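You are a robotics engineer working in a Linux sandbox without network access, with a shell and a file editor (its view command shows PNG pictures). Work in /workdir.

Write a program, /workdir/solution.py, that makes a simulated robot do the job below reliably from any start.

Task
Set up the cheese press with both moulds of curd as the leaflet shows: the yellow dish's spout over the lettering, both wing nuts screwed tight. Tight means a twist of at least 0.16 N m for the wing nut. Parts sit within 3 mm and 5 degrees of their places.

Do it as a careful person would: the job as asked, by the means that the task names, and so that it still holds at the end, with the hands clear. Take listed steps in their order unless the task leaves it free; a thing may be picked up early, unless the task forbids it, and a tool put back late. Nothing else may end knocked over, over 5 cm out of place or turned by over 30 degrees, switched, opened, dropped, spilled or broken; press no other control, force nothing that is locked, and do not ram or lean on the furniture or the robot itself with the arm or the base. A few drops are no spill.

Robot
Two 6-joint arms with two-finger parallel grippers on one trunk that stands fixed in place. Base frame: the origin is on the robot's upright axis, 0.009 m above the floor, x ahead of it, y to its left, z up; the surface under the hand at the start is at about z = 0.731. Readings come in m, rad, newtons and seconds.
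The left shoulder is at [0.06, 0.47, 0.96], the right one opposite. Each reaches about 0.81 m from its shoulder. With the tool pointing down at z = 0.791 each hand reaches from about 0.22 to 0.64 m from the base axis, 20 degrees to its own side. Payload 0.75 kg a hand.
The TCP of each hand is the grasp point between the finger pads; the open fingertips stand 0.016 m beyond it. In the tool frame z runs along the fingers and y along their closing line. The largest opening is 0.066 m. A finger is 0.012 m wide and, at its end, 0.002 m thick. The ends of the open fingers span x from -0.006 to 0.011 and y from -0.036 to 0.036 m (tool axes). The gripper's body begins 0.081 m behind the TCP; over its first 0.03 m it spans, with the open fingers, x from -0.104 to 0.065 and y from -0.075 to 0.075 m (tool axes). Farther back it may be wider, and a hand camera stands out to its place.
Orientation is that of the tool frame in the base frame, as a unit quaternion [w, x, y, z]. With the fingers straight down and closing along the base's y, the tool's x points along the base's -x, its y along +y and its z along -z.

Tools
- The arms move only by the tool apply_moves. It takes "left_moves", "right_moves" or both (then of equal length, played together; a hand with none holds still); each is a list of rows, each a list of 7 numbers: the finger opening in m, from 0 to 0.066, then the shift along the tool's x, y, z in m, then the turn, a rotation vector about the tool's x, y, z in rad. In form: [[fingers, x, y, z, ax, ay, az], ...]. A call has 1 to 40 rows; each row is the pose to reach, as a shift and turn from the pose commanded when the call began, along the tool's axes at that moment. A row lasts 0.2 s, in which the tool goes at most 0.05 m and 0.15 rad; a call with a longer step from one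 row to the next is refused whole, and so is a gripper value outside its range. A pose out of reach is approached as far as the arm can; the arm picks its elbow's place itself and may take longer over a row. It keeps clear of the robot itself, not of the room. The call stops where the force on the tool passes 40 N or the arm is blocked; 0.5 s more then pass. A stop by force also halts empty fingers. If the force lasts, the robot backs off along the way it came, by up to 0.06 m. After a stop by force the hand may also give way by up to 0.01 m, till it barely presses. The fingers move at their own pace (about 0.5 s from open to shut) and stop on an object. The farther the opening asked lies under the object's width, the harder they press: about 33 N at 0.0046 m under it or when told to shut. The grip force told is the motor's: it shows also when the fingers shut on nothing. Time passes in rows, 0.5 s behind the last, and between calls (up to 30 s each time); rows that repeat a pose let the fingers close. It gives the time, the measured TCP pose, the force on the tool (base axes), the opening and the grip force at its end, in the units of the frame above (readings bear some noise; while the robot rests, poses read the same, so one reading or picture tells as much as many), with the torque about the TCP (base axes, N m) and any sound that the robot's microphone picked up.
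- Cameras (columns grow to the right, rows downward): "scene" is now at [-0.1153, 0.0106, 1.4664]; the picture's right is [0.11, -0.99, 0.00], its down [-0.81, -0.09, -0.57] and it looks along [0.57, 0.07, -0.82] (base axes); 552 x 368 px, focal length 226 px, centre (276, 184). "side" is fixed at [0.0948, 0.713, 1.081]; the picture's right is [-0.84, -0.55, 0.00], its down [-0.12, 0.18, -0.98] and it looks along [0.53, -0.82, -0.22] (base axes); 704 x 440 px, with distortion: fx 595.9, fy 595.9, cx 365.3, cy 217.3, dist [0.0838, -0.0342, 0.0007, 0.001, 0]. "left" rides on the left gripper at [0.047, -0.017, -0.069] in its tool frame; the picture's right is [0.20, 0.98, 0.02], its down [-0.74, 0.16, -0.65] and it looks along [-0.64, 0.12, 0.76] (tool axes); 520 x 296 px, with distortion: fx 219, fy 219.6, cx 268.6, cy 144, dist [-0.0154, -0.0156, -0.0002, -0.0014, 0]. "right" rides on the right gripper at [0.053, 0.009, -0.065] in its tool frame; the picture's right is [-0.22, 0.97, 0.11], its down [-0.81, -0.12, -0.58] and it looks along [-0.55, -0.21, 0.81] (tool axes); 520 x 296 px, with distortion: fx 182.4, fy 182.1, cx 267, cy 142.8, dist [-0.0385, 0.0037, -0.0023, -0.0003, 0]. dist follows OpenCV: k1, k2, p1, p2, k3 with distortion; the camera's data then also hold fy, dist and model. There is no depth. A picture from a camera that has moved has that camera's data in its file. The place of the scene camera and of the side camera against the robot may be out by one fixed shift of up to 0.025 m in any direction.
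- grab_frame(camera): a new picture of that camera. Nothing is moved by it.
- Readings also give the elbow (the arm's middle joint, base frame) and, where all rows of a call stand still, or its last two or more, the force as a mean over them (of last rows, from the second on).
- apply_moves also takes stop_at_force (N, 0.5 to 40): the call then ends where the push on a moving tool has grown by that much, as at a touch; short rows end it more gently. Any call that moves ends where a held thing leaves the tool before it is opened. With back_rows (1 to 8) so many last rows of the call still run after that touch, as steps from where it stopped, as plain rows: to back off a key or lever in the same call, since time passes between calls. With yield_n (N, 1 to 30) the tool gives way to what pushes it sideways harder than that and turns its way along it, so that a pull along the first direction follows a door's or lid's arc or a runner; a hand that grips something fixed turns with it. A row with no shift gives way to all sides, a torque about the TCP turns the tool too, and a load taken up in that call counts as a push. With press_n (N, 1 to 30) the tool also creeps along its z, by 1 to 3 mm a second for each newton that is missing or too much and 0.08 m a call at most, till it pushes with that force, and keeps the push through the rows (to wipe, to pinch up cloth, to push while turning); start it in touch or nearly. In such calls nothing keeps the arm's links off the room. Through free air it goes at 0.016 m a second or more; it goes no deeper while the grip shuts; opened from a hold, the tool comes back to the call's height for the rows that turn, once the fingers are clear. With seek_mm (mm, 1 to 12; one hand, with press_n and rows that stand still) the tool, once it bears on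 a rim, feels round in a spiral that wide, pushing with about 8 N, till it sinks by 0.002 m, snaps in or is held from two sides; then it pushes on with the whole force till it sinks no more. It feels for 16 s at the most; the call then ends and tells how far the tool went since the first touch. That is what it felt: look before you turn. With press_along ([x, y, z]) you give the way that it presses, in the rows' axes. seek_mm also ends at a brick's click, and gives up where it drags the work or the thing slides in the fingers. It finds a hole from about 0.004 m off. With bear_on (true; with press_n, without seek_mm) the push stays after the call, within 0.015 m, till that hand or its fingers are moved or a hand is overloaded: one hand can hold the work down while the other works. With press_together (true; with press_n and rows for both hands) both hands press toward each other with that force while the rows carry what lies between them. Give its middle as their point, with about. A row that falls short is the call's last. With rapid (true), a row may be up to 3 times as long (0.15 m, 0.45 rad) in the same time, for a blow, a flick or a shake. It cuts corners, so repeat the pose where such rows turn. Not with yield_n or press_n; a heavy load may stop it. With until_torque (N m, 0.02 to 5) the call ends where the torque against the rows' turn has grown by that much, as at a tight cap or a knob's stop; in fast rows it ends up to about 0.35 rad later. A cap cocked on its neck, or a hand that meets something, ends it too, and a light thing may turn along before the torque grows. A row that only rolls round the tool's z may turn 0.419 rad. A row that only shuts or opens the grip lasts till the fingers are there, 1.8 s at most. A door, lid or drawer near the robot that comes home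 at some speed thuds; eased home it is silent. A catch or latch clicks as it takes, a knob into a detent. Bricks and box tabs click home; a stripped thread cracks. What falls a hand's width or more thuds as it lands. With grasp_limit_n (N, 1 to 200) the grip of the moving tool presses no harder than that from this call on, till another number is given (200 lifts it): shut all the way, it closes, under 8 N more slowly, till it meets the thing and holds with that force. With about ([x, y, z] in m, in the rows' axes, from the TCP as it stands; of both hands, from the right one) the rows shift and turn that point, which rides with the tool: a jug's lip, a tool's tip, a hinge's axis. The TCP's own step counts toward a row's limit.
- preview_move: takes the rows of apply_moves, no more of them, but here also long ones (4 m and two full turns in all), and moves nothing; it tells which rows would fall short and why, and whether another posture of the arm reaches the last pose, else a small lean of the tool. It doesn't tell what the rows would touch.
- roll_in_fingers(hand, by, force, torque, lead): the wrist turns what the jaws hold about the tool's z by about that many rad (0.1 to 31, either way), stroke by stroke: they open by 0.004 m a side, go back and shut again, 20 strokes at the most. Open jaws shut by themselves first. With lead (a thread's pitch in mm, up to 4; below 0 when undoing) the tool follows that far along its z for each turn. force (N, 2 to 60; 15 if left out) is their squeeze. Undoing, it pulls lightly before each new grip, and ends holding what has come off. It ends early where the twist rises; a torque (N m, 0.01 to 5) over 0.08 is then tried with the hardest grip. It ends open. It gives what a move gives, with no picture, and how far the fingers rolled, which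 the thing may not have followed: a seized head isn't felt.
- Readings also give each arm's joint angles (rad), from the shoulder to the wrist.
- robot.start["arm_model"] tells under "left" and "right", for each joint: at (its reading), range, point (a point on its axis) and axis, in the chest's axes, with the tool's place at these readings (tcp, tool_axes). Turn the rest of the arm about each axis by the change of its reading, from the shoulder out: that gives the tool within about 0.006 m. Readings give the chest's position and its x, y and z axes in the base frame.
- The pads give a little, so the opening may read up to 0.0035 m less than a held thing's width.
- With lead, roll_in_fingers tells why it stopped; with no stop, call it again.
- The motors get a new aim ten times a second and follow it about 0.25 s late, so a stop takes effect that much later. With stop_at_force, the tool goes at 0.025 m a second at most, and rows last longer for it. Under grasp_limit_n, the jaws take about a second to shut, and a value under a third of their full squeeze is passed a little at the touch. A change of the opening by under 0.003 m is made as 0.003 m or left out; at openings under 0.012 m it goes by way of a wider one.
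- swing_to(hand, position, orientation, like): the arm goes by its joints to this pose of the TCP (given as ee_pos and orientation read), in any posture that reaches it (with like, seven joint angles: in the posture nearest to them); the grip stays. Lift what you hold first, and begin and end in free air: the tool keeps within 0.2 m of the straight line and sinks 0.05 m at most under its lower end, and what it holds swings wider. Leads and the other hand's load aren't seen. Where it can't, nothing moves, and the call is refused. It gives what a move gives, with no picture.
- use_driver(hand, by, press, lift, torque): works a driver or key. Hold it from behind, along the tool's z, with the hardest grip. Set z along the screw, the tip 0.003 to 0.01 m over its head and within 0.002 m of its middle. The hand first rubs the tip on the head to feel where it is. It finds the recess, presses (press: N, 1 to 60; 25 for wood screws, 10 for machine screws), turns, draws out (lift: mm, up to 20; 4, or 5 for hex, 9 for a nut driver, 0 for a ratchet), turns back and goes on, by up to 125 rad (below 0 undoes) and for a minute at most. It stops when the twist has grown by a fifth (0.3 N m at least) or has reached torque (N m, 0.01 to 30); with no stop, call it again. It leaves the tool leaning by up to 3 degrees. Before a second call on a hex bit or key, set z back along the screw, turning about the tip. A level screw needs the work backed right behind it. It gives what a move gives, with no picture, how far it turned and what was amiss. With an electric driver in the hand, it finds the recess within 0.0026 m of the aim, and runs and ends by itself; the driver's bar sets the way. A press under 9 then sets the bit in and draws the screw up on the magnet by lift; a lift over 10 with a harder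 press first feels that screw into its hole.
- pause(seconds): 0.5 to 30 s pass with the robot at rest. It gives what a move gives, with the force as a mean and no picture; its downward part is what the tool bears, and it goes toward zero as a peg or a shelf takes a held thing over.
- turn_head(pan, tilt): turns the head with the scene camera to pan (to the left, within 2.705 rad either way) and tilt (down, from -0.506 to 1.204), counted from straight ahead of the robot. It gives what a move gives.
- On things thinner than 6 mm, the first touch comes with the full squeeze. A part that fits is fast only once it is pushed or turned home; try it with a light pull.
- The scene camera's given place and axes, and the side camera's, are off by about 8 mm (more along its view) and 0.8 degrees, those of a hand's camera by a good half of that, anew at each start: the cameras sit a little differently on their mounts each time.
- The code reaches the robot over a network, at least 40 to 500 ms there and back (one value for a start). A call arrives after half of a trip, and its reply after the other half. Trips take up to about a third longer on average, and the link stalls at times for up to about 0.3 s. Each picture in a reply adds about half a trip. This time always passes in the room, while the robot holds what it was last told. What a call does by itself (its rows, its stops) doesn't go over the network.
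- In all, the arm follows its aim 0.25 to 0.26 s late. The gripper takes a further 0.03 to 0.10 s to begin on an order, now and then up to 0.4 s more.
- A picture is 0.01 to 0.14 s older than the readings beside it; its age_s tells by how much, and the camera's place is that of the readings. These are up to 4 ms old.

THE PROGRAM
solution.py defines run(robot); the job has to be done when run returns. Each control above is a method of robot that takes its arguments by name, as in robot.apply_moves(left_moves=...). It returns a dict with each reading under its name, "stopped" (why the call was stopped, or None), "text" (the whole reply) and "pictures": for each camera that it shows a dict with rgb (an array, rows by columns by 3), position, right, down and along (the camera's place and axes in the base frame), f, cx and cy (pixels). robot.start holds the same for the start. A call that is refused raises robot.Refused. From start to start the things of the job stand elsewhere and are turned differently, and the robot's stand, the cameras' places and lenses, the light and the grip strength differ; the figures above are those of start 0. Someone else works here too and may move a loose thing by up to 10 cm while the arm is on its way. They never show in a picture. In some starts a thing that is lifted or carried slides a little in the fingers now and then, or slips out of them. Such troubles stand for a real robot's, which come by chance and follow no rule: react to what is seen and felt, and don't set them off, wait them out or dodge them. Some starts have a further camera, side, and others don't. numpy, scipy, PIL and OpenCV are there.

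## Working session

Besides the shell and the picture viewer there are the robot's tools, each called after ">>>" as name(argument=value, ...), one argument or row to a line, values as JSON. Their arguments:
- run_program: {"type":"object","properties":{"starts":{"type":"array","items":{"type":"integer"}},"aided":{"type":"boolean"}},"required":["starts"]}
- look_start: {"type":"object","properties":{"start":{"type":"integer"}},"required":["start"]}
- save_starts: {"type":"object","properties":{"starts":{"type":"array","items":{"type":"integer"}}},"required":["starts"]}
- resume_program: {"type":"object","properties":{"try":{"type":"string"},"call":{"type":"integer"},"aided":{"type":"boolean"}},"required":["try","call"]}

Start 0 reads:
clock: 0.0
left_ee_pos: [0.3474, 0.0513, 0.9645]
left_orientation: [-0.006, 0.003, 1.0, 0.008]
left_force: [-0.5, 0.6, 0.1]
left_moment: [-0.04, -0.07, -0.02]
left_grip_width: 0.0659
left_grasp_force: 0.0
left_joint angles: [0.969, 0.572, 0.0, 1.051, 0.002, 1.539, 0.963]
left_elbow: [0.18, 0.2948, 1.1801]
right_ee_pos: [0.4596, -0.3739, 0.9976]
right_orientation: [-0.008, -0.001, 1.0, -0.003]
right_force: [0.9, 0.1, 0.1]
right_moment: [-0.05, 0.03, -0.01]
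right_grip_width: 0.0659
right_grasp_force: 0.0
right_joint angles: [0.237, 0.199, 0.0, 1.522, -0.002, 1.436, 0.234]
right_elbow: [0.1738, -0.4418, 1.242]
chest position: [0.0001, 0.0, 0.96]
chest axes: [[1.0, 0.0, 0.0], [0.0, 1.0, 0.0], [0.0, 0.0, 1.0]]
head pan, tilt: [0.115, 0.962]
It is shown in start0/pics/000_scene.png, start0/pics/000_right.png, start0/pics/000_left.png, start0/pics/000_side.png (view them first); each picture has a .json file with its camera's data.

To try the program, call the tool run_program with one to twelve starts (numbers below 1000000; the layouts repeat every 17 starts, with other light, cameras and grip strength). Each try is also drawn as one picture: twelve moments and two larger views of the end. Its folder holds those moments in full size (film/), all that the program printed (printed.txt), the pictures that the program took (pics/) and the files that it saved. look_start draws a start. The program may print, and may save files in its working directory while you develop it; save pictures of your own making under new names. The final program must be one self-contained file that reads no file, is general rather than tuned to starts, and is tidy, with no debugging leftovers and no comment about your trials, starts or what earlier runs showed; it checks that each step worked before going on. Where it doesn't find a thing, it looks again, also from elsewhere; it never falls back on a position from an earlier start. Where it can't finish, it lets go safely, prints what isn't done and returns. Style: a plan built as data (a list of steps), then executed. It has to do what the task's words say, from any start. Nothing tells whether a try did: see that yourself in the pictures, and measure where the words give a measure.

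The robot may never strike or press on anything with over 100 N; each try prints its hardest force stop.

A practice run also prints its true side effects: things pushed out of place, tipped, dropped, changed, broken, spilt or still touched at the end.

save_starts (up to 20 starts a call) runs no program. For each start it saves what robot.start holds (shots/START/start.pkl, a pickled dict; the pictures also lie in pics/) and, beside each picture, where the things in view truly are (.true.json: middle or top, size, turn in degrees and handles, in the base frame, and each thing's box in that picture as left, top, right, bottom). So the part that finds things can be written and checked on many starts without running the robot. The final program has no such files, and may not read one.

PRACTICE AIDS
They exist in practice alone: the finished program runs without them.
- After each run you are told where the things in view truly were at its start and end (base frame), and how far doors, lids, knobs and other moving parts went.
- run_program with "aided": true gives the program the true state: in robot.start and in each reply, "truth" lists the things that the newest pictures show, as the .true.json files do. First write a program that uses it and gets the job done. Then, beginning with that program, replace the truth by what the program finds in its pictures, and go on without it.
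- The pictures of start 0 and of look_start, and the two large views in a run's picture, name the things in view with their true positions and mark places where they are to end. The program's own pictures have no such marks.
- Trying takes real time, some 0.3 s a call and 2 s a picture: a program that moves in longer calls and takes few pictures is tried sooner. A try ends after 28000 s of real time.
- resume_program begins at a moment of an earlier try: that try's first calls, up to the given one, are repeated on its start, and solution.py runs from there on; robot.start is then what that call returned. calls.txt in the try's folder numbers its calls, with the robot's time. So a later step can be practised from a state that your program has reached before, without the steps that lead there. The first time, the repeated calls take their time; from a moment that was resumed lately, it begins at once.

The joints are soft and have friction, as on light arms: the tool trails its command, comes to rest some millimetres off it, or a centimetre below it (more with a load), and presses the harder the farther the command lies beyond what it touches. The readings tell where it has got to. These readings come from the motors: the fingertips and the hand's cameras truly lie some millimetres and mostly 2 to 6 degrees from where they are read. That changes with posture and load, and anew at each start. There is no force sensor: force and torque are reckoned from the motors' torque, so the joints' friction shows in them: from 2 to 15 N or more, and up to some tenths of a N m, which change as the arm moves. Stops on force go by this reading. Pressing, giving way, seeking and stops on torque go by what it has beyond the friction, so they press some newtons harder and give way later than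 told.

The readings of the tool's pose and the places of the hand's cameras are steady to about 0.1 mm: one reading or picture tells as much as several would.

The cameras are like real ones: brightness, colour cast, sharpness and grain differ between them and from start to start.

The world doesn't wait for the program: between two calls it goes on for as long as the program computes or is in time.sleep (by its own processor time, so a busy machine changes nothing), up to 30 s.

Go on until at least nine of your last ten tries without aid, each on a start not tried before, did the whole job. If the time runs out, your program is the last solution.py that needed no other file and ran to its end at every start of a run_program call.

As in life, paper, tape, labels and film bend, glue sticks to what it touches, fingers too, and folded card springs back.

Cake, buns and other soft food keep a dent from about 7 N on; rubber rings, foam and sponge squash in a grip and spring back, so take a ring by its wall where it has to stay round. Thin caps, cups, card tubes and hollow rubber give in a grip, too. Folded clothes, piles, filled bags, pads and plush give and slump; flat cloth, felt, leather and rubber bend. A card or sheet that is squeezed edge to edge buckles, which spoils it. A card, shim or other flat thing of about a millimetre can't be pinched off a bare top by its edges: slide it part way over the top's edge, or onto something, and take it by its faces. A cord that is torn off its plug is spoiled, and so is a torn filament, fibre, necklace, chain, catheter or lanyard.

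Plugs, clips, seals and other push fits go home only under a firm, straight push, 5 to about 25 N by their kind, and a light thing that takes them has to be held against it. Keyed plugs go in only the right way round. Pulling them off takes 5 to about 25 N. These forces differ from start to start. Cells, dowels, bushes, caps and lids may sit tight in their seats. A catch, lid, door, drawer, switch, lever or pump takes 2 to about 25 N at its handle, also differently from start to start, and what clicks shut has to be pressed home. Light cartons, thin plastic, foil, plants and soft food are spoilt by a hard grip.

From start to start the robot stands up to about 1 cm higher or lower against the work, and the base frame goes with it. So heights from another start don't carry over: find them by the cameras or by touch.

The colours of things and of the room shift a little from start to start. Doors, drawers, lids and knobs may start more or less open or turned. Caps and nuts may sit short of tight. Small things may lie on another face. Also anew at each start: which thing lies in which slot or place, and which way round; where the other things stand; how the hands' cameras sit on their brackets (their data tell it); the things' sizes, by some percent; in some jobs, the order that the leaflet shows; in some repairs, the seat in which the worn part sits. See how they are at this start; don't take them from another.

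```bash
cd /workdir; ls -laR . | head -50; for f in start0/pics/*.json; do echo $f; cat $f; echo; done; nproc; free -g; python3 -V; pip list 2>/dev/null
```

```text
.:
total 16
drwxr-xr-x  4 agent agent 4096 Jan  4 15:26 .
drwxr-xr-x 22 root  root  4096 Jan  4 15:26 ..
drwxr-xr-x  2 agent agent 4096 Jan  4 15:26 pics
drwxr-xr-x  3 agent agent 4096 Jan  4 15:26 start0

./pics:
total 8
drwxr-xr-x 2 agent agent 4096 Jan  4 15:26 .
drwxr-xr-x 4 agent agent 4096 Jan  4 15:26 ..

./start0:
total 12
drwxr-xr-x 3 agent agent 4096 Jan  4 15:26 .
drwxr-xr-x 4 agent agent 4096 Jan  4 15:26 ..
drwxr-xr-x 2 agent agent 4096 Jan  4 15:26 pics

./start0/pics:
total 1276
drwxr-xr-x 2 agent agent   4096 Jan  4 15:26 .
drwxr-xr-x 3 agent agent   4096 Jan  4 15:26 ..
-rw-r--r-- 1 agent agent    279 Jan  1  1970 000_left.json
-rw-r--r-- 1 agent agent 200658 Jan  1  1970 000_left.png
-rw-r--r-- 1 agent agent    280 Jan  1  1970 000_right.json
-rw-r--r-- 1 agent agent 213260 Jan  1  1970 000_right.png
-rw-r--r-- 1 agent agent    197 Jan  1  1970 000_scene.json
-rw-r--r-- 1 agent agent 356365 Jan  1  1970 000_scene.png
-rw-r--r-- 1 agent agent    274 Jan  1  1970 000_side.json
-rw-r--r-- 1 agent agent 502184 Jan  1  1970 000_side.png
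start0/pics/000_left.json
{"position": [0.303, 0.0338, 1.0342], "right": [-0.1929, 0.9813, -0.0027], "down": [0.7481, 0.1487, 0.6467], "along": [0.6349, 0.1227, -0.7627], "f": 219.0, "cx": 268.6, "cy": 144.0, "fy": 219.6, "dist": [-0.0154, -0.0156, -0.0002, -0.0014, 0], "model": "radial", "age_s": 0.034}
start0/pics/000_right.json
{"position": [0.4084, -0.3642, 1.064], "right": [0.2145, 0.9694, -0.1197], "down": [0.8187, -0.1115, 0.5632], "along": [0.5327, -0.2188, -0.8176], "f": 182.4, "cx": 267.0, "cy": 142.8, "fy": 182.1, "dist": [-0.0385, 0.0037, -0.0023, -0.0003, 0], "model": "radial", "age_s": 0.043}
start0/pics/000_scene.json
{"position": [-0.1153, 0.0106, 1.4664], "right": [0.1147, -0.9934, 0.0], "down": [-0.8146, -0.0941, -0.5723], "along": [0.5685, 0.0657, -0.82], "f": 225.7, "cx": 276.0, "cy": 184.0, "age_s": 0.024}
start0/pics/000_side.json
{"position": [0.0948, 0.713, 1.081], "right": [-0.8374, -0.5465, 0.0], "down": [-0.1195, 0.1831, -0.9758], "along": [0.5333, -0.8172, -0.2187], "f": 595.9, "cx": 365.3, "cy": 217.3, "fy": 595.9, "dist": [0.0838, -0.0342, 0.0007, 0.001, 0], "model": "radial", "age_s": 0.022}
2
               total        used        free      shared  buff/cache   available
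Mem:               3           0           3           0           0           3
Swap:              0           0           0
Python 3.13.15
```

View /workdir/start0/pics/000_scene.png

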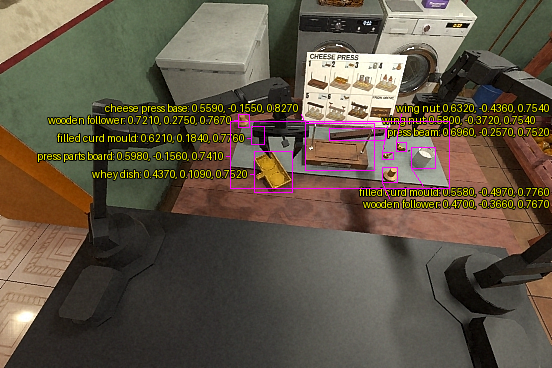

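View /workdir/start0/pics/000_side.png

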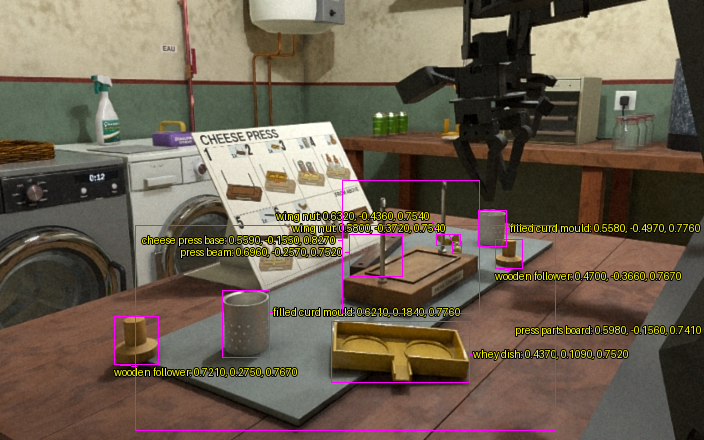

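View /workdir/start0/pics/000_left.png

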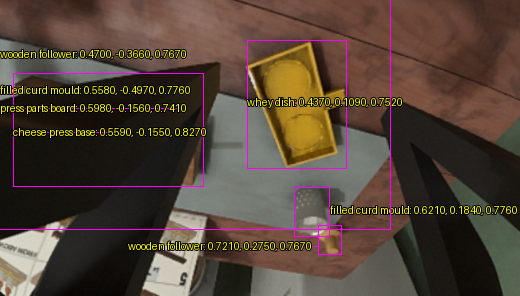

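View /workdir/start0/pics/000_right.png

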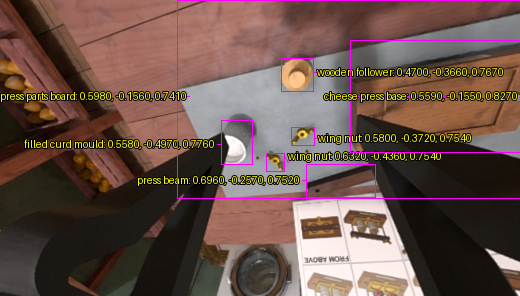

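>>> save_starts(
  starts=[0,1,2,3,4,5,6,7,8,9,10,11,12,13,14,15,16],
)

```text
shots/0: start.pkl, pics/000_scene.true.json, pics/000_right.true.json, pics/000_left.true.json, pics/000_side.true.json
shots/1: start.pkl, pics/000_scene.true.json, pics/000_right.true.json, pics/000_left.true.json, pics/000_side.true.json
shots/2: start.pkl, pics/000_scene.true.json, pics/000_right.true.json, pics/000_left.true.json, pics/000_side.true.json
shots/3: start.pkl, pics/000_scene.true.json, pics/000_right.true.json, pics/000_left.true.json, pics/000_side.true.json
shots/4: start.pkl, pics/000_scene.true.json, pics/000_right.true.json, pics/000_left.true.json, pics/000_side.true.json
shots/5: start.pkl, pics/000_scene.true.json, pics/000_right.true.json, pics/000_left.true.json, pics/000_side.true.json
shots/6: start.pkl, pics/000_scene.true.json, pics/000_right.true.json, pics/000_left.true.json, pics/000_side.true.json
shots/7: start.pkl, pics/000_scene.true.json, pics/000_right.true.json, pics/000_left.true.json, pics/000_side.true.json
shots/8: start.pkl, pics/000_scene.true.json, pics/000_right.true.json, pics/000_left.true.json, pics/000_side.true.json
shots/9: start.pkl, pics/000_scene.true.json, pics/000_right.true.json, pics/000_left.true.json, pics/000_side.true.json
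shots/10: start.pkl, pics/000_scene.true.json, pics/000_right.true.json, pics/000_left.true.json, pics/000_side.true.json
shots/11: start.pkl, pics/000_scene.true.json, pics/000_right.true.json, pics/000_left.true.json, pics/000_side.true.json
shots/12: start.pkl, pics/000_scene.true.json, pics/000_right.true.json, pics/000_left.true.json, pics/000_side.true.json
shots/13: start.pkl, pics/000_scene.true.json, pics/000_right.true.json, pics/000_left.true.json, pics/000_side.true.json
shots/14: start.pkl, pics/000_scene.true.json, pics/000_right.true.json, pics/000_left.true.json, pics/000_side.true.json
shots/15: start.pkl, pics/000_scene.true.json, pics/000_right.true.json, pics/000_left.true.json, pics/000_side.true.json
shots/16: start.pkl, pics/000_scene.true.json, pics/000_right.true.json, pics/000_left.true.json, pics/000_side.true.json
```

```bash
cd /workdir; ls shots shots/0 shots/0/pics; cat shots/0/pics/*scene.true.json; python3 -c "
import pickle
d=pickle.load(open('shots/0/start.pkl','rb'))
for k,v in d.items():
    if k!='pictures': print(k,v)
for k,v in d['pictures'].items(): print(k,{a:(b if a!='rgb' else b.shape) for a,b in v.items()})
import cv2,scipy,numpy;print(cv2.__version__,scipy.__version__,numpy.__version__)
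"; python3 -c "help('modules')" 2>/dev/null | head -100; which gcc g++ cc clang
```

```text
shots:
0
1
10
11
12
13
14
15
16
2
3
4
5
6
7
8
9

shots/0:
pics
start.pkl

shots/0/pics:
000_left.json
000_left.png
000_left.true.json
000_right.json
000_right.png
000_right.true.json
000_scene.json
000_scene.png
000_scene.true.json
000_side.json
000_side.png
000_side.true.json
{"time_s": 0.0, "things": [{"name": "whey dish", "centre": [0.437, 0.109, 0.752], "size": [0.164, 0.111, 0.023], "yaw": -144.0, "tilt": 7, "foot_top_z": [0.729, 0.775], "box": [254, 151, 292, 192]}, {"name": "filled curd mould", "centre": [0.558, -0.497, 0.776], "size": [0.058, 0.058, 0.068], "yaw": -4.0, "tilt": 0, "foot_top_z": [0.743, 0.81], "box": [411, 147, 435, 168]}, {"name": "wooden follower", "centre": [0.721, 0.275, 0.767], "size": [0.05, 0.05, 0.048], "yaw": 86.0, "tilt": 0, "foot_top_z": [0.743, 0.791], "box": [238, 114, 249, 127]}, {"name": "filled curd mould", "centre": [0.621, 0.184, 0.776], "size": [0.058, 0.058, 0.068], "yaw": 15.0, "tilt": 0, "foot_top_z": [0.743, 0.81], "box": [251, 126, 264, 144]}, {"name": "wooden follower", "centre": [0.47, -0.366, 0.767], "size": [0.05, 0.05, 0.048], "yaw": -145.0, "tilt": 0, "foot_top_z": [0.743, 0.791], "box": [382, 167, 397, 182]}, {"name": "press beam", "centre": [0.696, -0.257, 0.752], "size": [0.247, 0.031, 0.019], "yaw": 104.0, "tilt": 0, "foot_top_z": [0.743, 0.762], "box": [329, 128, 385, 140]}, {"name": "wing nut", "centre": [0.58, -0.372, 0.754], "size": [0.05, 0.02, 0.023], "yaw": 117.0, "tilt": 0, "foot_top_z": [0.743, 0.766], "box": [382, 152, 393, 159]}, {"name": "wing nut", "centre": [0.632, -0.436, 0.754], "size": [0.05, 0.02, 0.023], "yaw": -148.0, "tilt": 0, "foot_top_z": [0.743, 0.766], "box": [396, 142, 406, 151]}, {"name": "cheese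 press base", "centre": [0.559, -0.155, 0.827], "size": [0.251, 0.126, 0.168], "yaw": -90.0, "tilt": 0, "foot_top_z": [0.743, 0.911], "box": [305, 123, 374, 170]}, {"name": "press parts board", "centre": [0.598, -0.156, 0.741], "size": [0.869, 0.29, 0.019], "yaw": -90.0, "tilt": 0, "foot_top_z": [0.731, 0.75], "box": [230, 121, 449, 188]}]}stopped None
text clock: 0.0
left_ee_pos: [0.3474, 0.0513, 0.9645]
left_orientation: [-0.006, 0.003, 1.0, 0.008]
left_force: [-0.5, 0.6, 0.1]
left_moment: [-0.04, -0.07, -0.02]
left_grip_width: 0.0659
left_grasp_force: 0.0
left_joint angles: [0.969, 0.572, 0.0, 1.051, 0.002, 1.539, 0.963]
left_elbow: [0.18, 0.2948, 1.1801]
right_ee_pos: [0.4596, -0.3739, 0.9976]
right_orientation: [-0.008, -0.001, 1.0, -0.003]
right_force: [0.9, 0.1, 0.1]
right_moment: [-0.05, 0.03, -0.01]
right_grip_width: 0.0659
right_grasp_force: 0.0
right_joint angles: [0.237, 0.199, 0.0, 1.522, -0.002, 1.436, 0.234]
right_elbow: [0.1738, -0.4418, 1.242]
chest position: [0.0001, 0.0, 0.96]
chest axes: [[1.0, 0.0, 0.0], [0.0, 1.0, 0.0], [0.0, 0.0, 1.0]]
head pan, tilt: [0.115, 0.962]
clock 0.0
left_ee_pos [0.3474, 0.0513, 0.9645]
left_orientation [-0.006, 0.003, 1.0, 0.008]
left_force [-0.5, 0.6, 0.1]
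left_moment [-0.04, -0.07, -0.02]
left_grip_width 0.0659
left_grasp_force 0.0
left_joint angles [0.969, 0.572, 0.0, 1.051, 0.002, 1.539, 0.963]
left_elbow [0.18, 0.2948, 1.1801]
right_ee_pos [0.4596, -0.3739, 0.9976]
right_orientation [-0.008, -0.001, 1.0, -0.003]
right_force [0.9, 0.1, 0.1]
right_moment [-0.05, 0.03, -0.01]
right_grip_width 0.0659
right_grasp_force 0.0
right_joint angles [0.237, 0.199, 0.0, 1.522, -0.002, 1.436, 0.234]
right_elbow [0.1738, -0.4418, 1.242]
chest position [0.0001, 0.0, 0.96]
chest axes [[1.0, 0.0, 0.0], [0.0, 1.0, 0.0], [0.0, 0.0, 1.0]]
head pan, tilt [0.115, 0.962]
arm_model {'left': {'at': [0.96831, 0.57229, 0.0, 1.05086, 0.00262, 1.53886, 0.96272], 'range': [[-3.05433, 3.05433], [-1.81514, 1.22173], [0.0, 0.0], [0.03491, 3.10669], [-3.05433, 3.05433], [-1.8326, 2.19911], [-3.05433, 3.05433]], 'point': [[0.06, 0.47, -0.048], [0.06, 0.47, 0.0], [0.06, 0.47, 0.0], [0.1804, 0.2949, 0.22], [0.2936, 0.1303, 0.2095], [0.3502, 0.0481, 0.2043], [0.3488, 0.0497, 0.0996]], 'axis': [[0.0, 0.0, -1.0], [0.8239, 0.5667, 0.0], [0.0, 0.0, 0.0], [0.8239, 0.5667, 0.0], [-0.5659, 0.8228, 0.0523], [0.8239, 0.5668, -0.0026], [0.0137, -0.0153, 0.9998]], 'slides': [False, False, False, False, False, False, False], 'tcp': [0.3475, 0.0511, 0.0046], 'tool_axes': [[-0.9999, 0.0046, 0.0129], [0.0048, 0.9999, 0.0152], [-0.0129, 0.0153, -0.9998]]}, 'right': {'at': [0.23702, 0.19897, 0.0, 1.52228, -0.00157, 1.4371, 0.2344], 'range': [[-3.05433, 3.05433], [-1.81514, 1.22173], [0.0, 0.0], [0.03491, 3.10669], [-3.05433, 3.05433], [-1.8326, 2.19911], [-3.05433, 3.05433]], 'point': [[0.06, -0.47, -0.0481], [0.06, -0.47, 0.0], [0.06, -0.47, 0.0], [0.1744, -0.4424, 0.2823], [0.3666, -0.3959, 0.2523], [0.4627, -0.3727, 0.2374], [0.461, -0.3733, 0.1326]], 'axis': [[0.0, 0.0,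 1.0], [-0.2348, 0.972, 0.0], [0.0, 0.0, 0.0], [-0.2348, 0.972, 0.0], [0.9611, 0.2322, -0.1499], [-0.2351, 0.972, -0.0016], [-0.0158, -0.0055, -0.9999]], 'slides': [False, False, False, False, False, False, False], 'tcp': [0.4596, -0.3738, 0.0376], 'tool_axes': [[-0.9999, -0.002, 0.0151], [-0.0021, 1.0, -0.0054], [-0.0151, -0.0055, -0.9999]]}}
scene {'position': array([-0.1153,  0.0106,  1.4664]), 'right': array([ 0.1147, -0.9934,  0.    ]), 'down': array([-0.8146, -0.0941, -0.5723]), 'along': array([ 0.5685,  0.0657, -0.82  ]), 'f': 225.7, 'cx': 276.0, 'cy': 184.0, 'age_s': 0.024, 'rgb': (368, 552, 3)}
right {'position': array([ 0.4084, -0.3642,  1.064 ]), 'right': array([ 0.2145,  0.9694, -0.1197]), 'down': array([ 0.8187, -0.1115,  0.5632]), 'along': array([ 0.5327, -0.2188, -0.8176]), 'f': 182.4, 'cx': 267.0, 'cy': 142.8, 'fy': 182.1, 'dist': array([-0.0385,  0.0037, -0.0023, -0.0003,  0.    ]), 'model': 'radial', 'age_s': 0.043, 'rgb': (296, 520, 3)}
left {'position': array([0.303 , 0.0338, 1.0342]), 'right': array([-0.1929,  0.9813, -0.0027]), 'down': array([0.7481, 0.1487, 0.6467]), 'along': array([ 0.6349,  0.1227, -0.7627]), 'f': 219.0, 'cx': 268.6, 'cy': 144.0, 'fy': 219.6, 'dist': array([-0.0154, -0.0156, -0.0002, -0.0014,  0.    ]), 'model': 'radial', 'age_s': 0.034, 'rgb': (296, 520, 3)}
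side {'position': array([0.0948, 0.713 , 1.081 ]), 'right': array([-0.8374, -0.5465,  0.    ]), 'down': array([-0.1195,  0.1831, -0.9758]), 'along': array([ 0.5333, -0.8172, -0.2187]), 'f': 595.9, 'cx': 365.3, 'cy': 217.3, 'fy': 595.9, 'dist': array([ 0.0838, -0.0342,  0.0007,  0.001 ,  0.    ]), 'model': 'radial', 'age_s': 0.022, 'rgb': (440, 704, 3)}
4.12.0 1.16.1 2.3.5

Please wait a moment while I gather a list of all available modules...

OpenGL              _stat               fcntl               readline
PIL                 _statistics         filecmp             reprlib
__future__          _string             fileinput           resource
__hello__           _strptime           fnmatch             rlcompleter
__phello__          _struct             fractions           robot_link
_abc                _suggestions        fsspec              runpy
_aix_support        _symtable           ftplib              sched
_android_support    _sysconfig          functools           scipy
_apple_support      _sysconfigdata__linux_x86_64-linux-gnu gc                  secrets
_ast                _testbuffer         genericpath         select
_asyncio            _testcapi           getopt              selectors
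_bisect             _testclinic         getpass             shelve
_blake2             _testclinic_limited gettext             shlex
_bz2                _testexternalinspection glfw                shutil
_codecs             _testimportmultiple glob                signal
_codecs_cn          _testinternalcapi   graphlib            site
_codecs_hk          _testlimitedcapi    grp                 smtplib
_codecs_iso2022     _testmultiphase     gzip                socket
_codecs_jp          _testsinglephase    hashlib             socketserver
_codecs_kr          _thread             heapq               sqlite3
_codecs_tw          _threading_local    hmac                sre_compile
_collections        _tokenize           html                sre_constants
_collections_abc    _tracemalloc        http                sre_parse
_colorize           _typing             idlelib             ssl
_compat_pickle      _uuid               imaplib             stat
_compression        _warnings           importlib           statistics
_contextvars        _weakref            importlib_resources string
_csv                _weakrefset         inspect             stringprep
_ctypes             _xxtestfuzz         io                  struct
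_ctypes_test        _zoneinfo           ipaddress           subprocess
_curses             abc                 itertools           symtable
_curses_panel       absl                json                sys
_datetime           antigravity         keyword             sysconfig
_dbm                argparse            linecache           syslog
_decimal            array               locale              tabnanny
_elementtree        ast                 logging             tarfile
_functools          asyncio             lzma                tempfile
_gdbm               atexit              mailbox             termios
_hashlib            base64              marshal             test
_heapq              bdb                 math                textwrap
_imp                binascii            mimetypes           this
_interpchannels     bisect              mmap                threading
_interpqueues       builtins            modulefinder        time
_interpreters       bz2                 mujoco              timeit
_io                 cProfile            multiprocessing     tkinter
_ios_support        calendar            netrc               token
_json               cmath               ntpath              tokenize
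_locale             cmd                 nturl2path          tomllib
_lsprof             code                numbers             trace
_lzma               codecs              numpy               traceback
_markupbase         codeop              opcode              tracemalloc
_md5                collections         operator            tty
_multibytecodec     colorsys            optparse            turtle
_multiprocessing    compileall          os                  turtledemo
_opcode             concurrent          pathlib             types
_opcode_metadata    configparser        pdb                 typing
_operator           contextlib          pickle              typing_extensions
_osx_support        contextvars         pickletools         unicodedata
_pickle             copy                pkgutil             unittest
_posixshmem         copyreg             platform            urllib
_posixsubprocess    csv                 plistlib            uuid
_py_abc             ctypes              poplib              venv
_pydatetime         curses              posix               warnings
_pydecimal          cv2                 posixpath           wave
_pyio               dataclasses         pprint              weakref
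_pylong             datetime            profile             webbrowser
_pyrepl             dbm                 pstats              wsgiref
_queue              decimal             pty                 xml
_random             difflib             pwd                 xmlrpc
_sha1               dis                 py_compile          xxlimited
_sha2               doctest             pyclbr              xxlimited_35
_sha3               email               pydoc               xxsubtype
_signal             encodings           pydoc_data          zipapp
_sitebuiltins       ensurepip           pyexpat             zipfile
_socket             enum                queue               zipimport
_sqlite3            errno               quopri              zipp
_sre                etils               random              zlib
_ssl                faulthandler        re                  zoneinfo

Enter any module name to get more help.  Or, type "modules spam" to search
for modules whose name or summary contain the string "spam".
which: no gcc in (/usr/local/sbin:/usr/local/bin:/usr/sbin:/usr/bin:/sbin:/bin)
which: no g++ in (/usr/local/sbin:/usr/local/bin:/usr/sbin:/usr/bin:/sbin:/bin)
which: no cc in (/usr/local/sbin:/usr/local/bin:/usr/sbin:/usr/bin:/sbin:/bin)
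which: no clang in (/usr/local/sbin:/usr/local/bin:/usr/sbin:/usr/bin:/sbin:/bin)
```

```bash
cd /workdir; mkdir -p tmp; python3 -c "
import cv2,numpy as np
a=cv2.imread('shots/0/pics/000_side.png')
cv2.imwrite('tmp/a.png',cv2.resize(a[110:430,100:570],None,fx=3.2,fy=3.2,interpolation=cv2.INTER_CUBIC))
a=cv2.imread('shots/0/pics/000_scene.png')
cv2.imwrite('tmp/b.png',cv2.resize(a[40:210,215:465],None,fx=6,fy=6,interpolation=cv2.INTER_CUBIC))
"
python3 - <<'E'
import json,pickle
for s in range(17):
    T={}
    for c in ['scene','side','left','right']:
        for t in json.load(open(f'/workdir/shots/{s}/pics/000_{c}.true.json'))['things']:
            T[(t['name'],tuple(t['centre']))]=t
    d=pickle.load(open(f'/workdir/shots/{s}/start.pkl','rb'))
    print('---',s,d['left_ee_pos'],d['right_ee_pos'],d['head pan, tilt'],d['chest position'])
    for k in sorted(T):
        t=T[k];print('  ',t['name'],t['centre'],t['size'],t['yaw'],t['tilt'],t['foot_top_z'],{a:b for a,b in t.items() if a not in ('name','centre','size','yaw','tilt','foot_top_z','box')} or '')
E
```

```text
--- 0 [0.3474, 0.0513, 0.9645] [0.4596, -0.3739, 0.9976] [0.115, 0.962] [0.0001, 0.0, 0.96]
   cheese press base [0.559, -0.155, 0.827] [0.251, 0.126, 0.168] -90.0 0 [0.743, 0.911] 
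   filled curd mould [0.558, -0.497, 0.776] [0.058, 0.058, 0.068] -4.0 0 [0.743, 0.81] 
   filled curd mould [0.621, 0.184, 0.776] [0.058, 0.058, 0.068] 15.0 0 [0.743, 0.81] 
   press beam [0.696, -0.257, 0.752] [0.247, 0.031, 0.019] 104.0 0 [0.743, 0.762] 
   press parts board [0.598, -0.156, 0.741] [0.869, 0.29, 0.019] -90.0 0 [0.731, 0.75] 
   whey dish [0.437, 0.109, 0.752] [0.164, 0.111, 0.023] -144.0 7 [0.729, 0.775] 
   wing nut [0.58, -0.372, 0.754] [0.05, 0.02, 0.023] 117.0 0 [0.743, 0.766] 
   wing nut [0.632, -0.436, 0.754] [0.05, 0.02, 0.023] -148.0 0 [0.743, 0.766] 
   wooden follower [0.47, -0.366, 0.767] [0.05, 0.05, 0.048] -145.0 0 [0.743, 0.791] 
   wooden follower [0.721, 0.275, 0.767] [0.05, 0.05, 0.048] 86.0 0 [0.743, 0.791] 
--- 1 [0.3355, 0.1089, 0.996] [0.3078, -0.1749, 1.0704] [-0.058, 0.855] [0.0002, 0.0, 0.9599]
   cheese press base [0.481, -0.084, 0.831] [0.257, 0.128, 0.172] -90.0 0 [0.745, 0.917] 
   filled curd mould [0.4, -0.263, 0.78] [0.059, 0.059, 0.069] 143.0 0 [0.745, 0.814] 
   filled curd mould [0.451, -0.475, 0.78] [0.059, 0.059, 0.069] -6.0 0 [0.745, 0.814] 
   press beam [0.599, -0.167, 0.755] [0.253, 0.032, 0.02] 76.0 0 [0.745, 0.765] 
   press parts board [0.52, -0.084, 0.743] [0.888, 0.296, 0.02] -90.0 0 [0.733, 0.753] 
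   whey dish [0.443, 0.151, 0.757] [0.168, 0.113, 0.024] 159.0 0 [0.745, 0.769] 
   wing nut [0.528, -0.309, 0.757] [0.051, 0.021, 0.024] 167.0 0 [0.745, 0.769] 
   wing nut [0.653, -0.374, 0.757] [0.051, 0.021, 0.024] -33.0 0 [0.745, 0.769] 
   wooden follower [0.354, -0.031, 0.765] [0.051, 0.051, 0.049] -84.0 21 [0.732, 0.798] 
   wooden follower [0.687, 0.246, 0.765] [0.051, 0.051, 0.049] -74.0 20 [0.731, 0.799] 
--- 2 [0.2867, -0.0214, 0.9683] [0.3339, -0.3357, 1.0613] [-0.374, 0.88] [-0.0001, 0.0001, 0.96]
   cheese press base [0.493, -0.21, 0.829] [0.246, 0.123, 0.165] -97.0 0 [0.747, 0.912] 
   filled curd mould [0.333, -0.543, 0.776] [0.056, 0.056, 0.066] -87.0 22 [0.733, 0.819] 
   filled curd mould [0.69, 0.063, 0.78] [0.056, 0.056, 0.066] 107.0 0 [0.747, 0.813] 
   press beam [0.658, -0.172, 0.756] [0.243, 0.03, 0.019] -98.0 0 [0.747, 0.766] 
   press parts board [0.531, -0.214, 0.745] [0.853, 0.284, 0.019] -97.0 0 [0.735, 0.754] 
   whey dish [0.521, 0.155, 0.758] [0.161, 0.108, 0.023] -55.0 0 [0.747, 0.769] 
   wing nut [0.499, -0.43, 0.758] [0.049, 0.02, 0.023] 151.0 0 [0.747, 0.769] 
   wing nut [0.578, -0.618, 0.758] [0.049, 0.02, 0.023] -38.0 0 [0.747, 0.769] 
   wooden follower [0.399, -0.435, 0.77] [0.049, 0.049, 0.047] -21.0 0 [0.747, 0.794] 
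   wooden follower [0.41, -0.018, 0.77] [0.049, 0.049, 0.047] -100.0 0 [0.747, 0.794] 
--- 3 [0.3524, 0.2238, 1.0669] [0.2837, -0.0512, 1.0472] [0.182, 0.997] [-0.0001, -0.0001, 0.9602]
   cheese press base [0.483, 0.023, 0.836] [0.246, 0.123, 0.165] -84.0 0 [0.754, 0.919] 
   filled curd mould [0.524, -0.333, 0.787] [0.056, 0.056, 0.066] -51.0 0 [0.754, 0.82] 
   filled curd mould [0.572, 0.43, 0.787] [0.056, 0.056, 0.066] -51.0 0 [0.754, 0.82] 
   press beam [0.611, 0.025, 0.763] [0.243, 0.03, 0.019] 110.0 0 [0.754, 0.773] 
   press parts board [0.521, 0.026, 0.752] [0.853, 0.284, 0.019] -84.0 0 [0.742, 0.761] 
   whey dish [0.357, 0.319, 0.765] [0.161, 0.109, 0.023] -50.0 0 [0.754, 0.776] 
   wing nut [0.636, -0.303, 0.765] [0.049, 0.02, 0.023] 155.0 0 [0.754, 0.776] 
   wing nut [0.649, -0.158, 0.765] [0.049, 0.02, 0.023] 106.0 0 [0.754, 0.776] 
   wooden follower [0.479, -0.21, 0.777] [0.049, 0.049, 0.047] -52.0 0 [0.754, 0.801] 
   wooden follower [0.484, 0.418, 0.777] [0.049, 0.049, 0.047] -70.0 0 [0.754, 0.801] 
--- 4 [0.3249, 0.1371, 1.0245] [0.2618, -0.1228, 1.0841] [0.103, 1.065] [-0.0001, -0.0, 0.96]
   cheese press base [0.501, -0.146, 0.832] [0.243, 0.121, 0.162] -95.0 0 [0.751, 0.913] 
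   filled curd mould [0.366, -0.188, 0.777] [0.056, 0.056, 0.065] 133.0 14 [0.736, 0.819] 
   filled curd mould [0.442, -0.45, 0.783] [0.056, 0.056, 0.065] 160.0 0 [0.751, 0.816] 
   press beam [0.648, -0.141, 0.76] [0.239, 0.03, 0.019] 92.0 0 [0.751, 0.769] 
   press parts board [0.538, -0.149, 0.749] [0.84, 0.28, 0.019] -95.0 0 [0.74, 0.758] 
   whey dish [0.473, 0.12, 0.762] [0.159, 0.107, 0.022] 29.0 0 [0.751, 0.773] 
   wing nut [0.546, -0.512, 0.762] [0.049, 0.02, 0.022] -116.0 0 [0.751, 0.773] 
   wing nut [0.61, -0.361, 0.762] [0.049, 0.02, 0.022] -74.0 0 [0.751, 0.773] 
   wooden follower [0.629, 0.084, 0.774] [0.048, 0.048, 0.047] 93.0 0 [0.751, 0.797] 
   wooden follower [0.629, 0.246, 0.774] [0.048, 0.048, 0.047] 21.0 0 [0.751, 0.797] 
--- 5 [0.3468, 0.0613, 1.0047] [0.3788, -0.2821, 1.0703] [-0.304, 0.96] [-0.0001, 0.0001, 0.96]
   cheese press base [0.509, -0.098, 0.843] [0.247, 0.123, 0.165] -90.0 0 [0.76, 0.926] 
   filled curd mould [0.429, -0.279, 0.794] [0.057, 0.057, 0.066] 43.0 0 [0.76, 0.827] 
   filled curd mould [0.591, 0.133, 0.794] [0.057, 0.057, 0.066] 97.0 0 [0.76, 0.827] 
   oak tile frame [0.363, -0.099, 0.668] [0.285, 0.172, 0.018] -90.0 0 [0.659, 0.677] 
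   press beam [0.634, -0.078, 0.77] [0.243, 0.03, 0.019] 94.0 0 [0.76, 0.779] 
   press parts board [0.547, -0.098, 0.759] [0.855, 0.285, 0.019] -90.0 0 [0.749, 0.768] 
   tile parts board [0.402, -0.099, 0.658] [0.871, 0.29, 0.021] -90.0 0 [0.647, 0.668] 
   whey dish [0.459, 0.217, 0.772] [0.161, 0.109, 0.023] 126.0 0 [0.76, 0.783] 
   wing nut [0.557, -0.341, 0.772] [0.049, 0.02, 0.023] 176.0 0 [0.76, 0.783] 
   wing nut [0.568, -0.282, 0.772] [0.049, 0.02, 0.023] 127.0 0 [0.76, 0.783] 
   wooden follower [0.529, -0.506, 0.784] [0.049, 0.049, 0.047] -51.0 0 [0.76, 0.808] 
   wooden follower [0.642, 0.262, 0.784] [0.049, 0.049, 0.047] 49.0 0 [0.76, 0.808] 
--- 6 [0.3493, 0.2292, 1.0699] [0.3313, -0.1207, 1.0392] [-0.084, 0.724] [-0.0, -0.0001, 0.9601]
   cheese press base [0.512, -0.085, 0.834] [0.245, 0.122, 0.164] -90.0 0 [0.752, 0.916] 
   filled curd mould [0.467, -0.259, 0.785] [0.056, 0.056, 0.066] 34.0 0 [0.752, 0.818] 
   filled curd mould [0.482, -0.488, 0.785] [0.056, 0.056, 0.066] 145.0 0 [0.752, 0.818] 
   press beam [0.658, -0.099, 0.761] [0.241, 0.03, 0.019] 87.0 0 [0.752, 0.771] 
   press parts board [0.55, -0.085, 0.75] [0.847, 0.282, 0.019] -90.0 0 [0.741, 0.759] 
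   tile parts board [0.405, -0.085, 0.649] [0.866, 0.289, 0.021] -90.0 0 [0.639, 0.66] 
   whey dish [0.446, 0.293, 0.763] [0.16, 0.108, 0.023] -67.0 0 [0.752, 0.774] 
   wing nut [0.544, -0.374, 0.763] [0.049, 0.02, 0.023] -35.0 0 [0.752, 0.774] 
   wing nut [0.61, -0.302, 0.763] [0.049, 0.02, 0.023] 16.0 0 [0.752, 0.774] 
   wooden follower [0.437, 0.079, 0.775] [0.049, 0.049, 0.047] -167.0 0 [0.752, 0.799] 
   wooden follower [0.649, 0.253, 0.775] [0.049, 0.049, 0.047] -148.0 0 [0.752, 0.799] 
--- 7 [0.3871, 0.1544, 0.9814] [0.3237, -0.1411, 1.0407] [-0.145, 1.011] [0.0, -0.0001, 0.9599]
   cheese press base [0.508, 0.007, 0.842] [0.249, 0.125, 0.167] -91.0 0 [0.758, 0.925] 
   filled curd mould [0.421, -0.198, 0.792] [0.057, 0.057, 0.067] -142.0 0 [0.758, 0.826] 
   filled curd mould [0.623, 0.399, 0.792] [0.057, 0.057, 0.067] -23.0 0 [0.758, 0.826] 
   oak tile frame [0.365, 0.01, 0.665] [0.273, 0.165, 0.018] -91.0 0 [0.656, 0.674] 
   press beam [0.632, 0.011, 0.768] [0.246, 0.031, 0.019] 85.0 0 [0.758, 0.778] 
   press parts board [0.547, 0.006, 0.756] [0.863, 0.288, 0.019] -91.0 0 [0.747, 0.766] 
   tile parts board [0.402, 0.01, 0.655] [0.836, 0.279, 0.02] -91.0 0 [0.645, 0.665] 
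   whey dish [0.434, 0.298, 0.77] [0.163, 0.11, 0.023] -47.0 0 [0.758, 0.781] 
   wing nut [0.563, -0.142, 0.77] [0.05, 0.02, 0.023] 159.0 0 [0.758, 0.781] 
   wing nut [0.626, -0.231, 0.77] [0.05, 0.02, 0.023] -73.0 0 [0.758, 0.781] 
   wooden follower [0.472, -0.315, 0.782] [0.049, 0.049, 0.048] -44.0 0 [0.758, 0.806] 
   wooden follower [0.6, 0.306, 0.782] [0.049, 0.049, 0.048] -61.0 0 [0.758, 0.806] 
--- 8 [0.4013, 0.2761, 1.0384] [0.2814, -0.0634, 1.0707] [-0.243, 0.857] [-0.0002, 0.0, 0.96]
   cheese press base [0.506, -0.074, 0.848] [0.259, 0.13, 0.174] -91.0 0 [0.761, 0.935] 
   filled curd mould [0.421, -0.443, 0.796] [0.059, 0.059, 0.07] 94.0 0 [0.761, 0.831] 
   filled curd mould [0.428, -0.281, 0.796] [0.059, 0.059, 0.07] -56.0 0 [0.761, 0.831] 
   press beam [0.644, -0.035, 0.771] [0.255, 0.032, 0.02] 80.0 0 [0.761, 0.781] 
   press parts board [0.546, -0.075, 0.759] [0.897, 0.299, 0.02] -91.0 0 [0.749, 0.769] 
   whey dish [0.44, 0.193, 0.773] [0.17, 0.114, 0.024] 77.0 0 [0.761, 0.785] 
   wing nut [0.601, -0.49, 0.773] [0.052, 0.021, 0.024] -98.0 0 [0.761, 0.785] 
   wing nut [0.608, -0.298, 0.773] [0.052, 0.021, 0.024] -67.0 0 [0.761, 0.785] 
   wooden follower [0.639, 0.353, 0.786] [0.051, 0.051, 0.05] 103.0 0 [0.761, 0.811] 
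   wooden follower [0.69, 0.211, 0.786] [0.051, 0.051, 0.05] -147.0 0 [0.761, 0.811] 
--- 9 [0.3512, 0.0008, 0.9664] [0.3317, -0.2541, 1.0929] [0.014, 1.033] [0.0001, 0.0002, 0.9598]
   cheese press base [0.497, -0.062, 0.829] [0.253, 0.127, 0.169] -86.0 0 [0.745, 0.914] 
   filled curd mould [0.516, 0.172, 0.779] [0.058, 0.058, 0.068] 75.0 0 [0.745, 0.813] 
   filled curd mould [0.651, 0.194, 0.779] [0.058, 0.058, 0.068] 6.0 0 [0.745, 0.813] 
   oak tile frame [0.355, -0.072, 0.651] [0.273, 0.165, 0.018] -86.0 0 [0.642, 0.66] 
   press beam [0.66, -0.064, 0.754] [0.249, 0.031, 0.019] 96.0 0 [0.745, 0.764] 
   press parts board [0.536, -0.059, 0.743] [0.876, 0.292, 0.019] -86.0 0 [0.733, 0.752] 
   tile parts board [0.392, -0.07, 0.641] [0.835, 0.278, 0.02] -86.0 0 [0.631, 0.651] 
   whey dish [0.345, 0.186, 0.753] [0.165, 0.111, 0.023] -127.0 7 [0.73, 0.776] 
   wing nut [0.629, -0.463, 0.756] [0.051, 0.02, 0.023] 153.0 0 [0.745, 0.768] 
   wing nut [0.639, -0.267, 0.756] [0.051, 0.02, 0.023] -67.0 0 [0.745, 0.768] 
   wooden follower [0.416, -0.23, 0.769] [0.05, 0.05, 0.049] 20.0 0 [0.745, 0.793] 
   wooden follower [0.501, -0.429, 0.769] [0.05, 0.05, 0.049] -30.0 0 [0.745, 0.793] 
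--- 10 [0.3639, 0.2715, 1.0959] [0.3894, -0.6186, 0.9726] [-0.098, 0.801] [-0.0001, 0.0003, 0.9601]
   cheese press base [0.484, 0.029, 0.837] [0.252, 0.126, 0.169] -83.0 0 [0.753, 0.922] 
   filled curd mould [0.4, -0.318, 0.783] [0.058, 0.058, 0.068] 5.0 23 [0.74, 0.826] 
   filled curd mould [0.419, -0.165, 0.787] [0.058, 0.058, 0.068] -148.0 0 [0.753, 0.821] 
   press beam [0.608, 0.055, 0.763] [0.248, 0.031, 0.019] 113.0 0 [0.753, 0.772] 
   press parts board [0.523, 0.033, 0.751] [0.874, 0.291, 0.019] -83.0 0 [0.741, 0.761] 
   whey dish [0.367, 0.296, 0.764] [0.165, 0.111, 0.023] 174.0 0 [0.753, 0.776] 
   wing nut [0.583, -0.352, 0.764] [0.05, 0.02, 0.023] -126.0 0 [0.753, 0.776] 
   wing nut [0.637, -0.128, 0.764] [0.05, 0.02, 0.023] -27.0 0 [0.753, 0.776] 
   wooden follower [0.596, 0.297, 0.777] [0.05, 0.05, 0.049] -22.0 0 [0.753, 0.801] 
   wooden follower [0.605, 0.425, 0.777] [0.05, 0.05, 0.049] -121.0 0 [0.753, 0.801] 
--- 11 [0.3924, 0.14, 0.9672] [0.3439, -0.2364, 1.0723] [-0.272, 0.941] [0.0, -0.0001, 0.96]
   cheese press base [0.495, -0.159, 0.827] [0.247, 0.124, 0.165] -94.0 0 [0.745, 0.91] 
   filled curd mould [0.369, -0.491, 0.778] [0.057, 0.057, 0.067] 145.0 0 [0.745, 0.811] 
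   filled curd mould [0.676, 0.128, 0.778] [0.057, 0.057, 0.067] -14.0 0 [0.745, 0.811] 
   press beam [0.637, -0.167, 0.754] [0.243, 0.03, 0.019] 85.0 0 [0.745, 0.764] 
   press parts board [0.533, -0.162, 0.743] [0.856, 0.285, 0.019] -94.0 0 [0.733, 0.752] 
   whey dish [0.479, 0.184, 0.756] [0.162, 0.109, 0.023] -125.0 0 [0.745, 0.767] 
   wing nut [0.499, -0.493, 0.756] [0.049, 0.02, 0.023] -63.0 0 [0.745, 0.767] 
   wing nut [0.567, -0.326, 0.756] [0.049, 0.02, 0.023] 51.0 0 [0.745, 0.767] 
   wooden follower [0.477, -0.341, 0.768] [0.049, 0.049, 0.048] -26.0 0 [0.745, 0.792] 
   wooden follower [0.679, 0.204, 0.768] [0.049, 0.049, 0.048] 23.0 0 [0.745, 0.792] 
--- 12 [0.3814, 0.6336, 0.955] [0.3173, -0.3154, 1.0445] [0.049, 0.848] [-0.0002, 0.0001, 0.9599]
   cheese press base [0.48, -0.054, 0.83] [0.259, 0.129, 0.173] -90.0 0 [0.743, 0.916] 
   filled curd mould [0.516, 0.302, 0.778] [0.059, 0.059, 0.07] -140.0 0 [0.743, 0.813] 
   filled curd mould [0.642, 0.235, 0.778] [0.059, 0.059, 0.07] 70.0 0 [0.743, 0.813] 
   press beam [0.617, -0.076, 0.753] [0.255, 0.032, 0.02] 99.0 0 [0.743, 0.763] 
   whey dish [0.392, 0.23, 0.755] [0.169, 0.114, 0.024] 178.0 0 [0.743, 0.767] 
   wing nut [0.509, -0.4, 0.755] [0.052, 0.021, 0.024] -154.0 0 [0.743, 0.767] 
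   wing nut [0.64, -0.245, 0.755] [0.052, 0.021, 0.024] -58.0 0 [0.743, 0.767] 
   wooden follower [0.388, -0.225, 0.768] [0.051, 0.051, 0.05] -165.0 0 [0.743, 0.793] 
   wooden follower [0.427, -0.362, 0.768] [0.051, 0.051, 0.05] -41.0 0 [0.743, 0.793] 
--- 13 [0.3394, 0.093, 0.9774] [0.3902, -0.2297, 1.0422] [-0.257, 0.913] [-0.0001, -0.0, 0.9599]
   cheese press base [0.507, -0.134, 0.841] [0.258, 0.129, 0.173] -92.0 0 [0.754, 0.927] 
   filled curd mould [0.441, -0.329, 0.789] [0.059, 0.059, 0.07] -147.0 0 [0.754, 0.824] 
   filled curd mould [0.5, -0.495, 0.789] [0.059, 0.059, 0.07] 154.0 0 [0.754, 0.824] 
   oak tile frame [0.362, -0.128, 0.661] [0.291, 0.176, 0.019] -92.0 0 [0.652, 0.671] 
   press beam [0.619, -0.122, 0.764] [0.254, 0.032, 0.02] 90.0 0 [0.754, 0.774] 
   press parts board [0.547, -0.136, 0.752] [0.894, 0.298, 0.02] -92.0 0 [0.742, 0.762] 
   tile parts board [0.402, -0.129, 0.651] [0.892, 0.297, 0.022] -92.0 0 [0.64, 0.662] 
   whey dish [0.388, 0.114, 0.764] [0.169, 0.114, 0.024] -149.0 7 [0.74, 0.787] 
   wing nut [0.533, -0.321, 0.766] [0.052, 0.021, 0.024] 23.0 0 [0.754, 0.778] 
   wing nut [0.597, -0.509, 0.766] [0.052, 0.021, 0.024] -63.0 0 [0.754, 0.778] 
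   wooden follower [0.555, 0.127, 0.779] [0.051, 0.051, 0.05] 46.0 0 [0.754, 0.804] 
   wooden follower [0.651, 0.1, 0.779] [0.051, 0.051, 0.05] -21.0 0 [0.754, 0.804] 
--- 14 [0.3486, 0.0491, 1.0076] [0.3487, -0.2286, 1.0566] [-0.003, 0.911] [0.0001, -0.0002, 0.96]
   cheese press base [0.488, -0.158, 0.829] [0.258, 0.129, 0.173] -89.0 0 [0.742, 0.915] 
   filled curd mould [0.386, -0.521, 0.777] [0.059, 0.059, 0.07] -166.0 0 [0.742, 0.812] 
   filled curd mould [0.547, 0.264, 0.777] [0.059, 0.059, 0.07] -149.0 0 [0.742, 0.812] 
   press beam [0.635, -0.134, 0.752] [0.254, 0.032, 0.02] 93.0 0 [0.742, 0.762] 
   press parts board [0.527, -0.157, 0.74] [0.894, 0.298, 0.02] -89.0 0 [0.73, 0.75] 
   whey dish [0.397, 0.149, 0.754] [0.169, 0.114, 0.024] -13.0 0 [0.742, 0.766] 
   wing nut [0.56, -0.529, 0.754] [0.052, 0.021, 0.024] 178.0 0 [0.742, 0.766] 
   wing nut [0.634, -0.33, 0.754] [0.052, 0.021, 0.024] 60.0 0 [0.742, 0.766] 
   wooden follower [0.475, -0.329, 0.767] [0.051, 0.051, 0.05] -59.0 0 [0.742, 0.792] 
   wooden follower [0.67, 0.205, 0.767] [0.051, 0.051, 0.05] 118.0 0 [0.742, 0.792] 
--- 15 [0.3245, 0.1385, 0.9979] [0.3904, -0.1405, 0.9688] [0.117, 0.749] [-0.0001, 0.0001, 0.96]
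   cheese press base [0.498, 0.002, 0.833] [0.259, 0.129, 0.173] -91.0 0 [0.746, 0.919] 
   filled curd mould [0.457, -0.38, 0.781] [0.059, 0.059, 0.07] -83.0 0 [0.746, 0.816] 
   filled curd mould [0.595, 0.222, 0.781] [0.059, 0.059, 0.07] -180.0 0 [0.746, 0.816] 
   oak tile frame [0.355, 0.005, 0.652] [0.279, 0.169, 0.018] -91.0 0 [0.643, 0.661] 
   press beam [0.652, -0.169, 0.756] [0.255, 0.032, 0.02] -86.0 0 [0.746, 0.766] 
   press parts board [0.538, 0.001, 0.744] [0.895, 0.298, 0.02] -91.0 0 [0.734, 0.754] 
   tile parts board [0.393, 0.004, 0.643] [0.854, 0.285, 0.021] -91.0 0 [0.632, 0.653] 
   whey dish [0.422, 0.297, 0.758] [0.169, 0.114, 0.024] 163.0 0 [0.746, 0.77] 
   wing nut [0.547, -0.224, 0.758] [0.052, 0.021, 0.024] -119.0 0 [0.746, 0.77] 
   wing nut [0.611, -0.293, 0.758] [0.052, 0.021, 0.024] 75.0 0 [0.746, 0.77] 
   wooden follower [0.471, -0.219, 0.771] [0.051, 0.051, 0.05] -20.0 0 [0.746, 0.796] 
   wooden follower [0.708, 0.322, 0.767] [0.051, 0.051, 0.05] -12.0 25 [0.732, 0.802] 
--- 16 [0.4065, 0.3074, 1.0098] [0.337, -0.1014, 1.0079] [-0.099, 0.986] [-0.0001, 0.0001, 0.9601]
   cheese press base [0.499, -0.073, 0.83] [0.253, 0.126, 0.169] -87.0 0 [0.746, 0.915] 
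   filled curd mould [0.38, -0.269, 0.774] [0.058, 0.058, 0.068] 62.0 17 [0.73, 0.819] 
   filled curd mould [0.382, -0.388, 0.774] [0.058, 0.058, 0.068] -150.0 15 [0.731, 0.817] 
   oak tile frame [0.355, -0.08, 0.653] [0.283, 0.171, 0.018] -87.0 0 [0.644, 0.662] 
   press beam [0.63, -0.151, 0.755] [0.249, 0.031, 0.019] 75.0 0 [0.746, 0.765] 
   press parts board [0.538, -0.071, 0.744] [0.875, 0.292, 0.019] -87.0 0 [0.734, 0.753] 
   tile parts board [0.393, -0.078, 0.643] [0.866, 0.289, 0.021] -87.0 0 [0.632, 0.653] 
   whey dish [0.422, 0.25, 0.757] [0.165, 0.111, 0.023] -96.0 0 [0.746, 0.769] 
   wing nut [0.521, -0.256, 0.757] [0.051, 0.02, 0.023] -146.0 0 [0.746, 0.769] 
   wing nut [0.539, -0.351, 0.757] [0.051, 0.02, 0.023] 77.0 0 [0.746, 0.769] 
   wooden follower [0.569, 0.222, 0.77] [0.05, 0.05, 0.049] -10.0 0 [0.746, 0.794] 
   wooden follower [0.588, 0.3, 0.77] [0.05, 0.05, 0.049] -5.0 0 [0.746, 0.794] 
```

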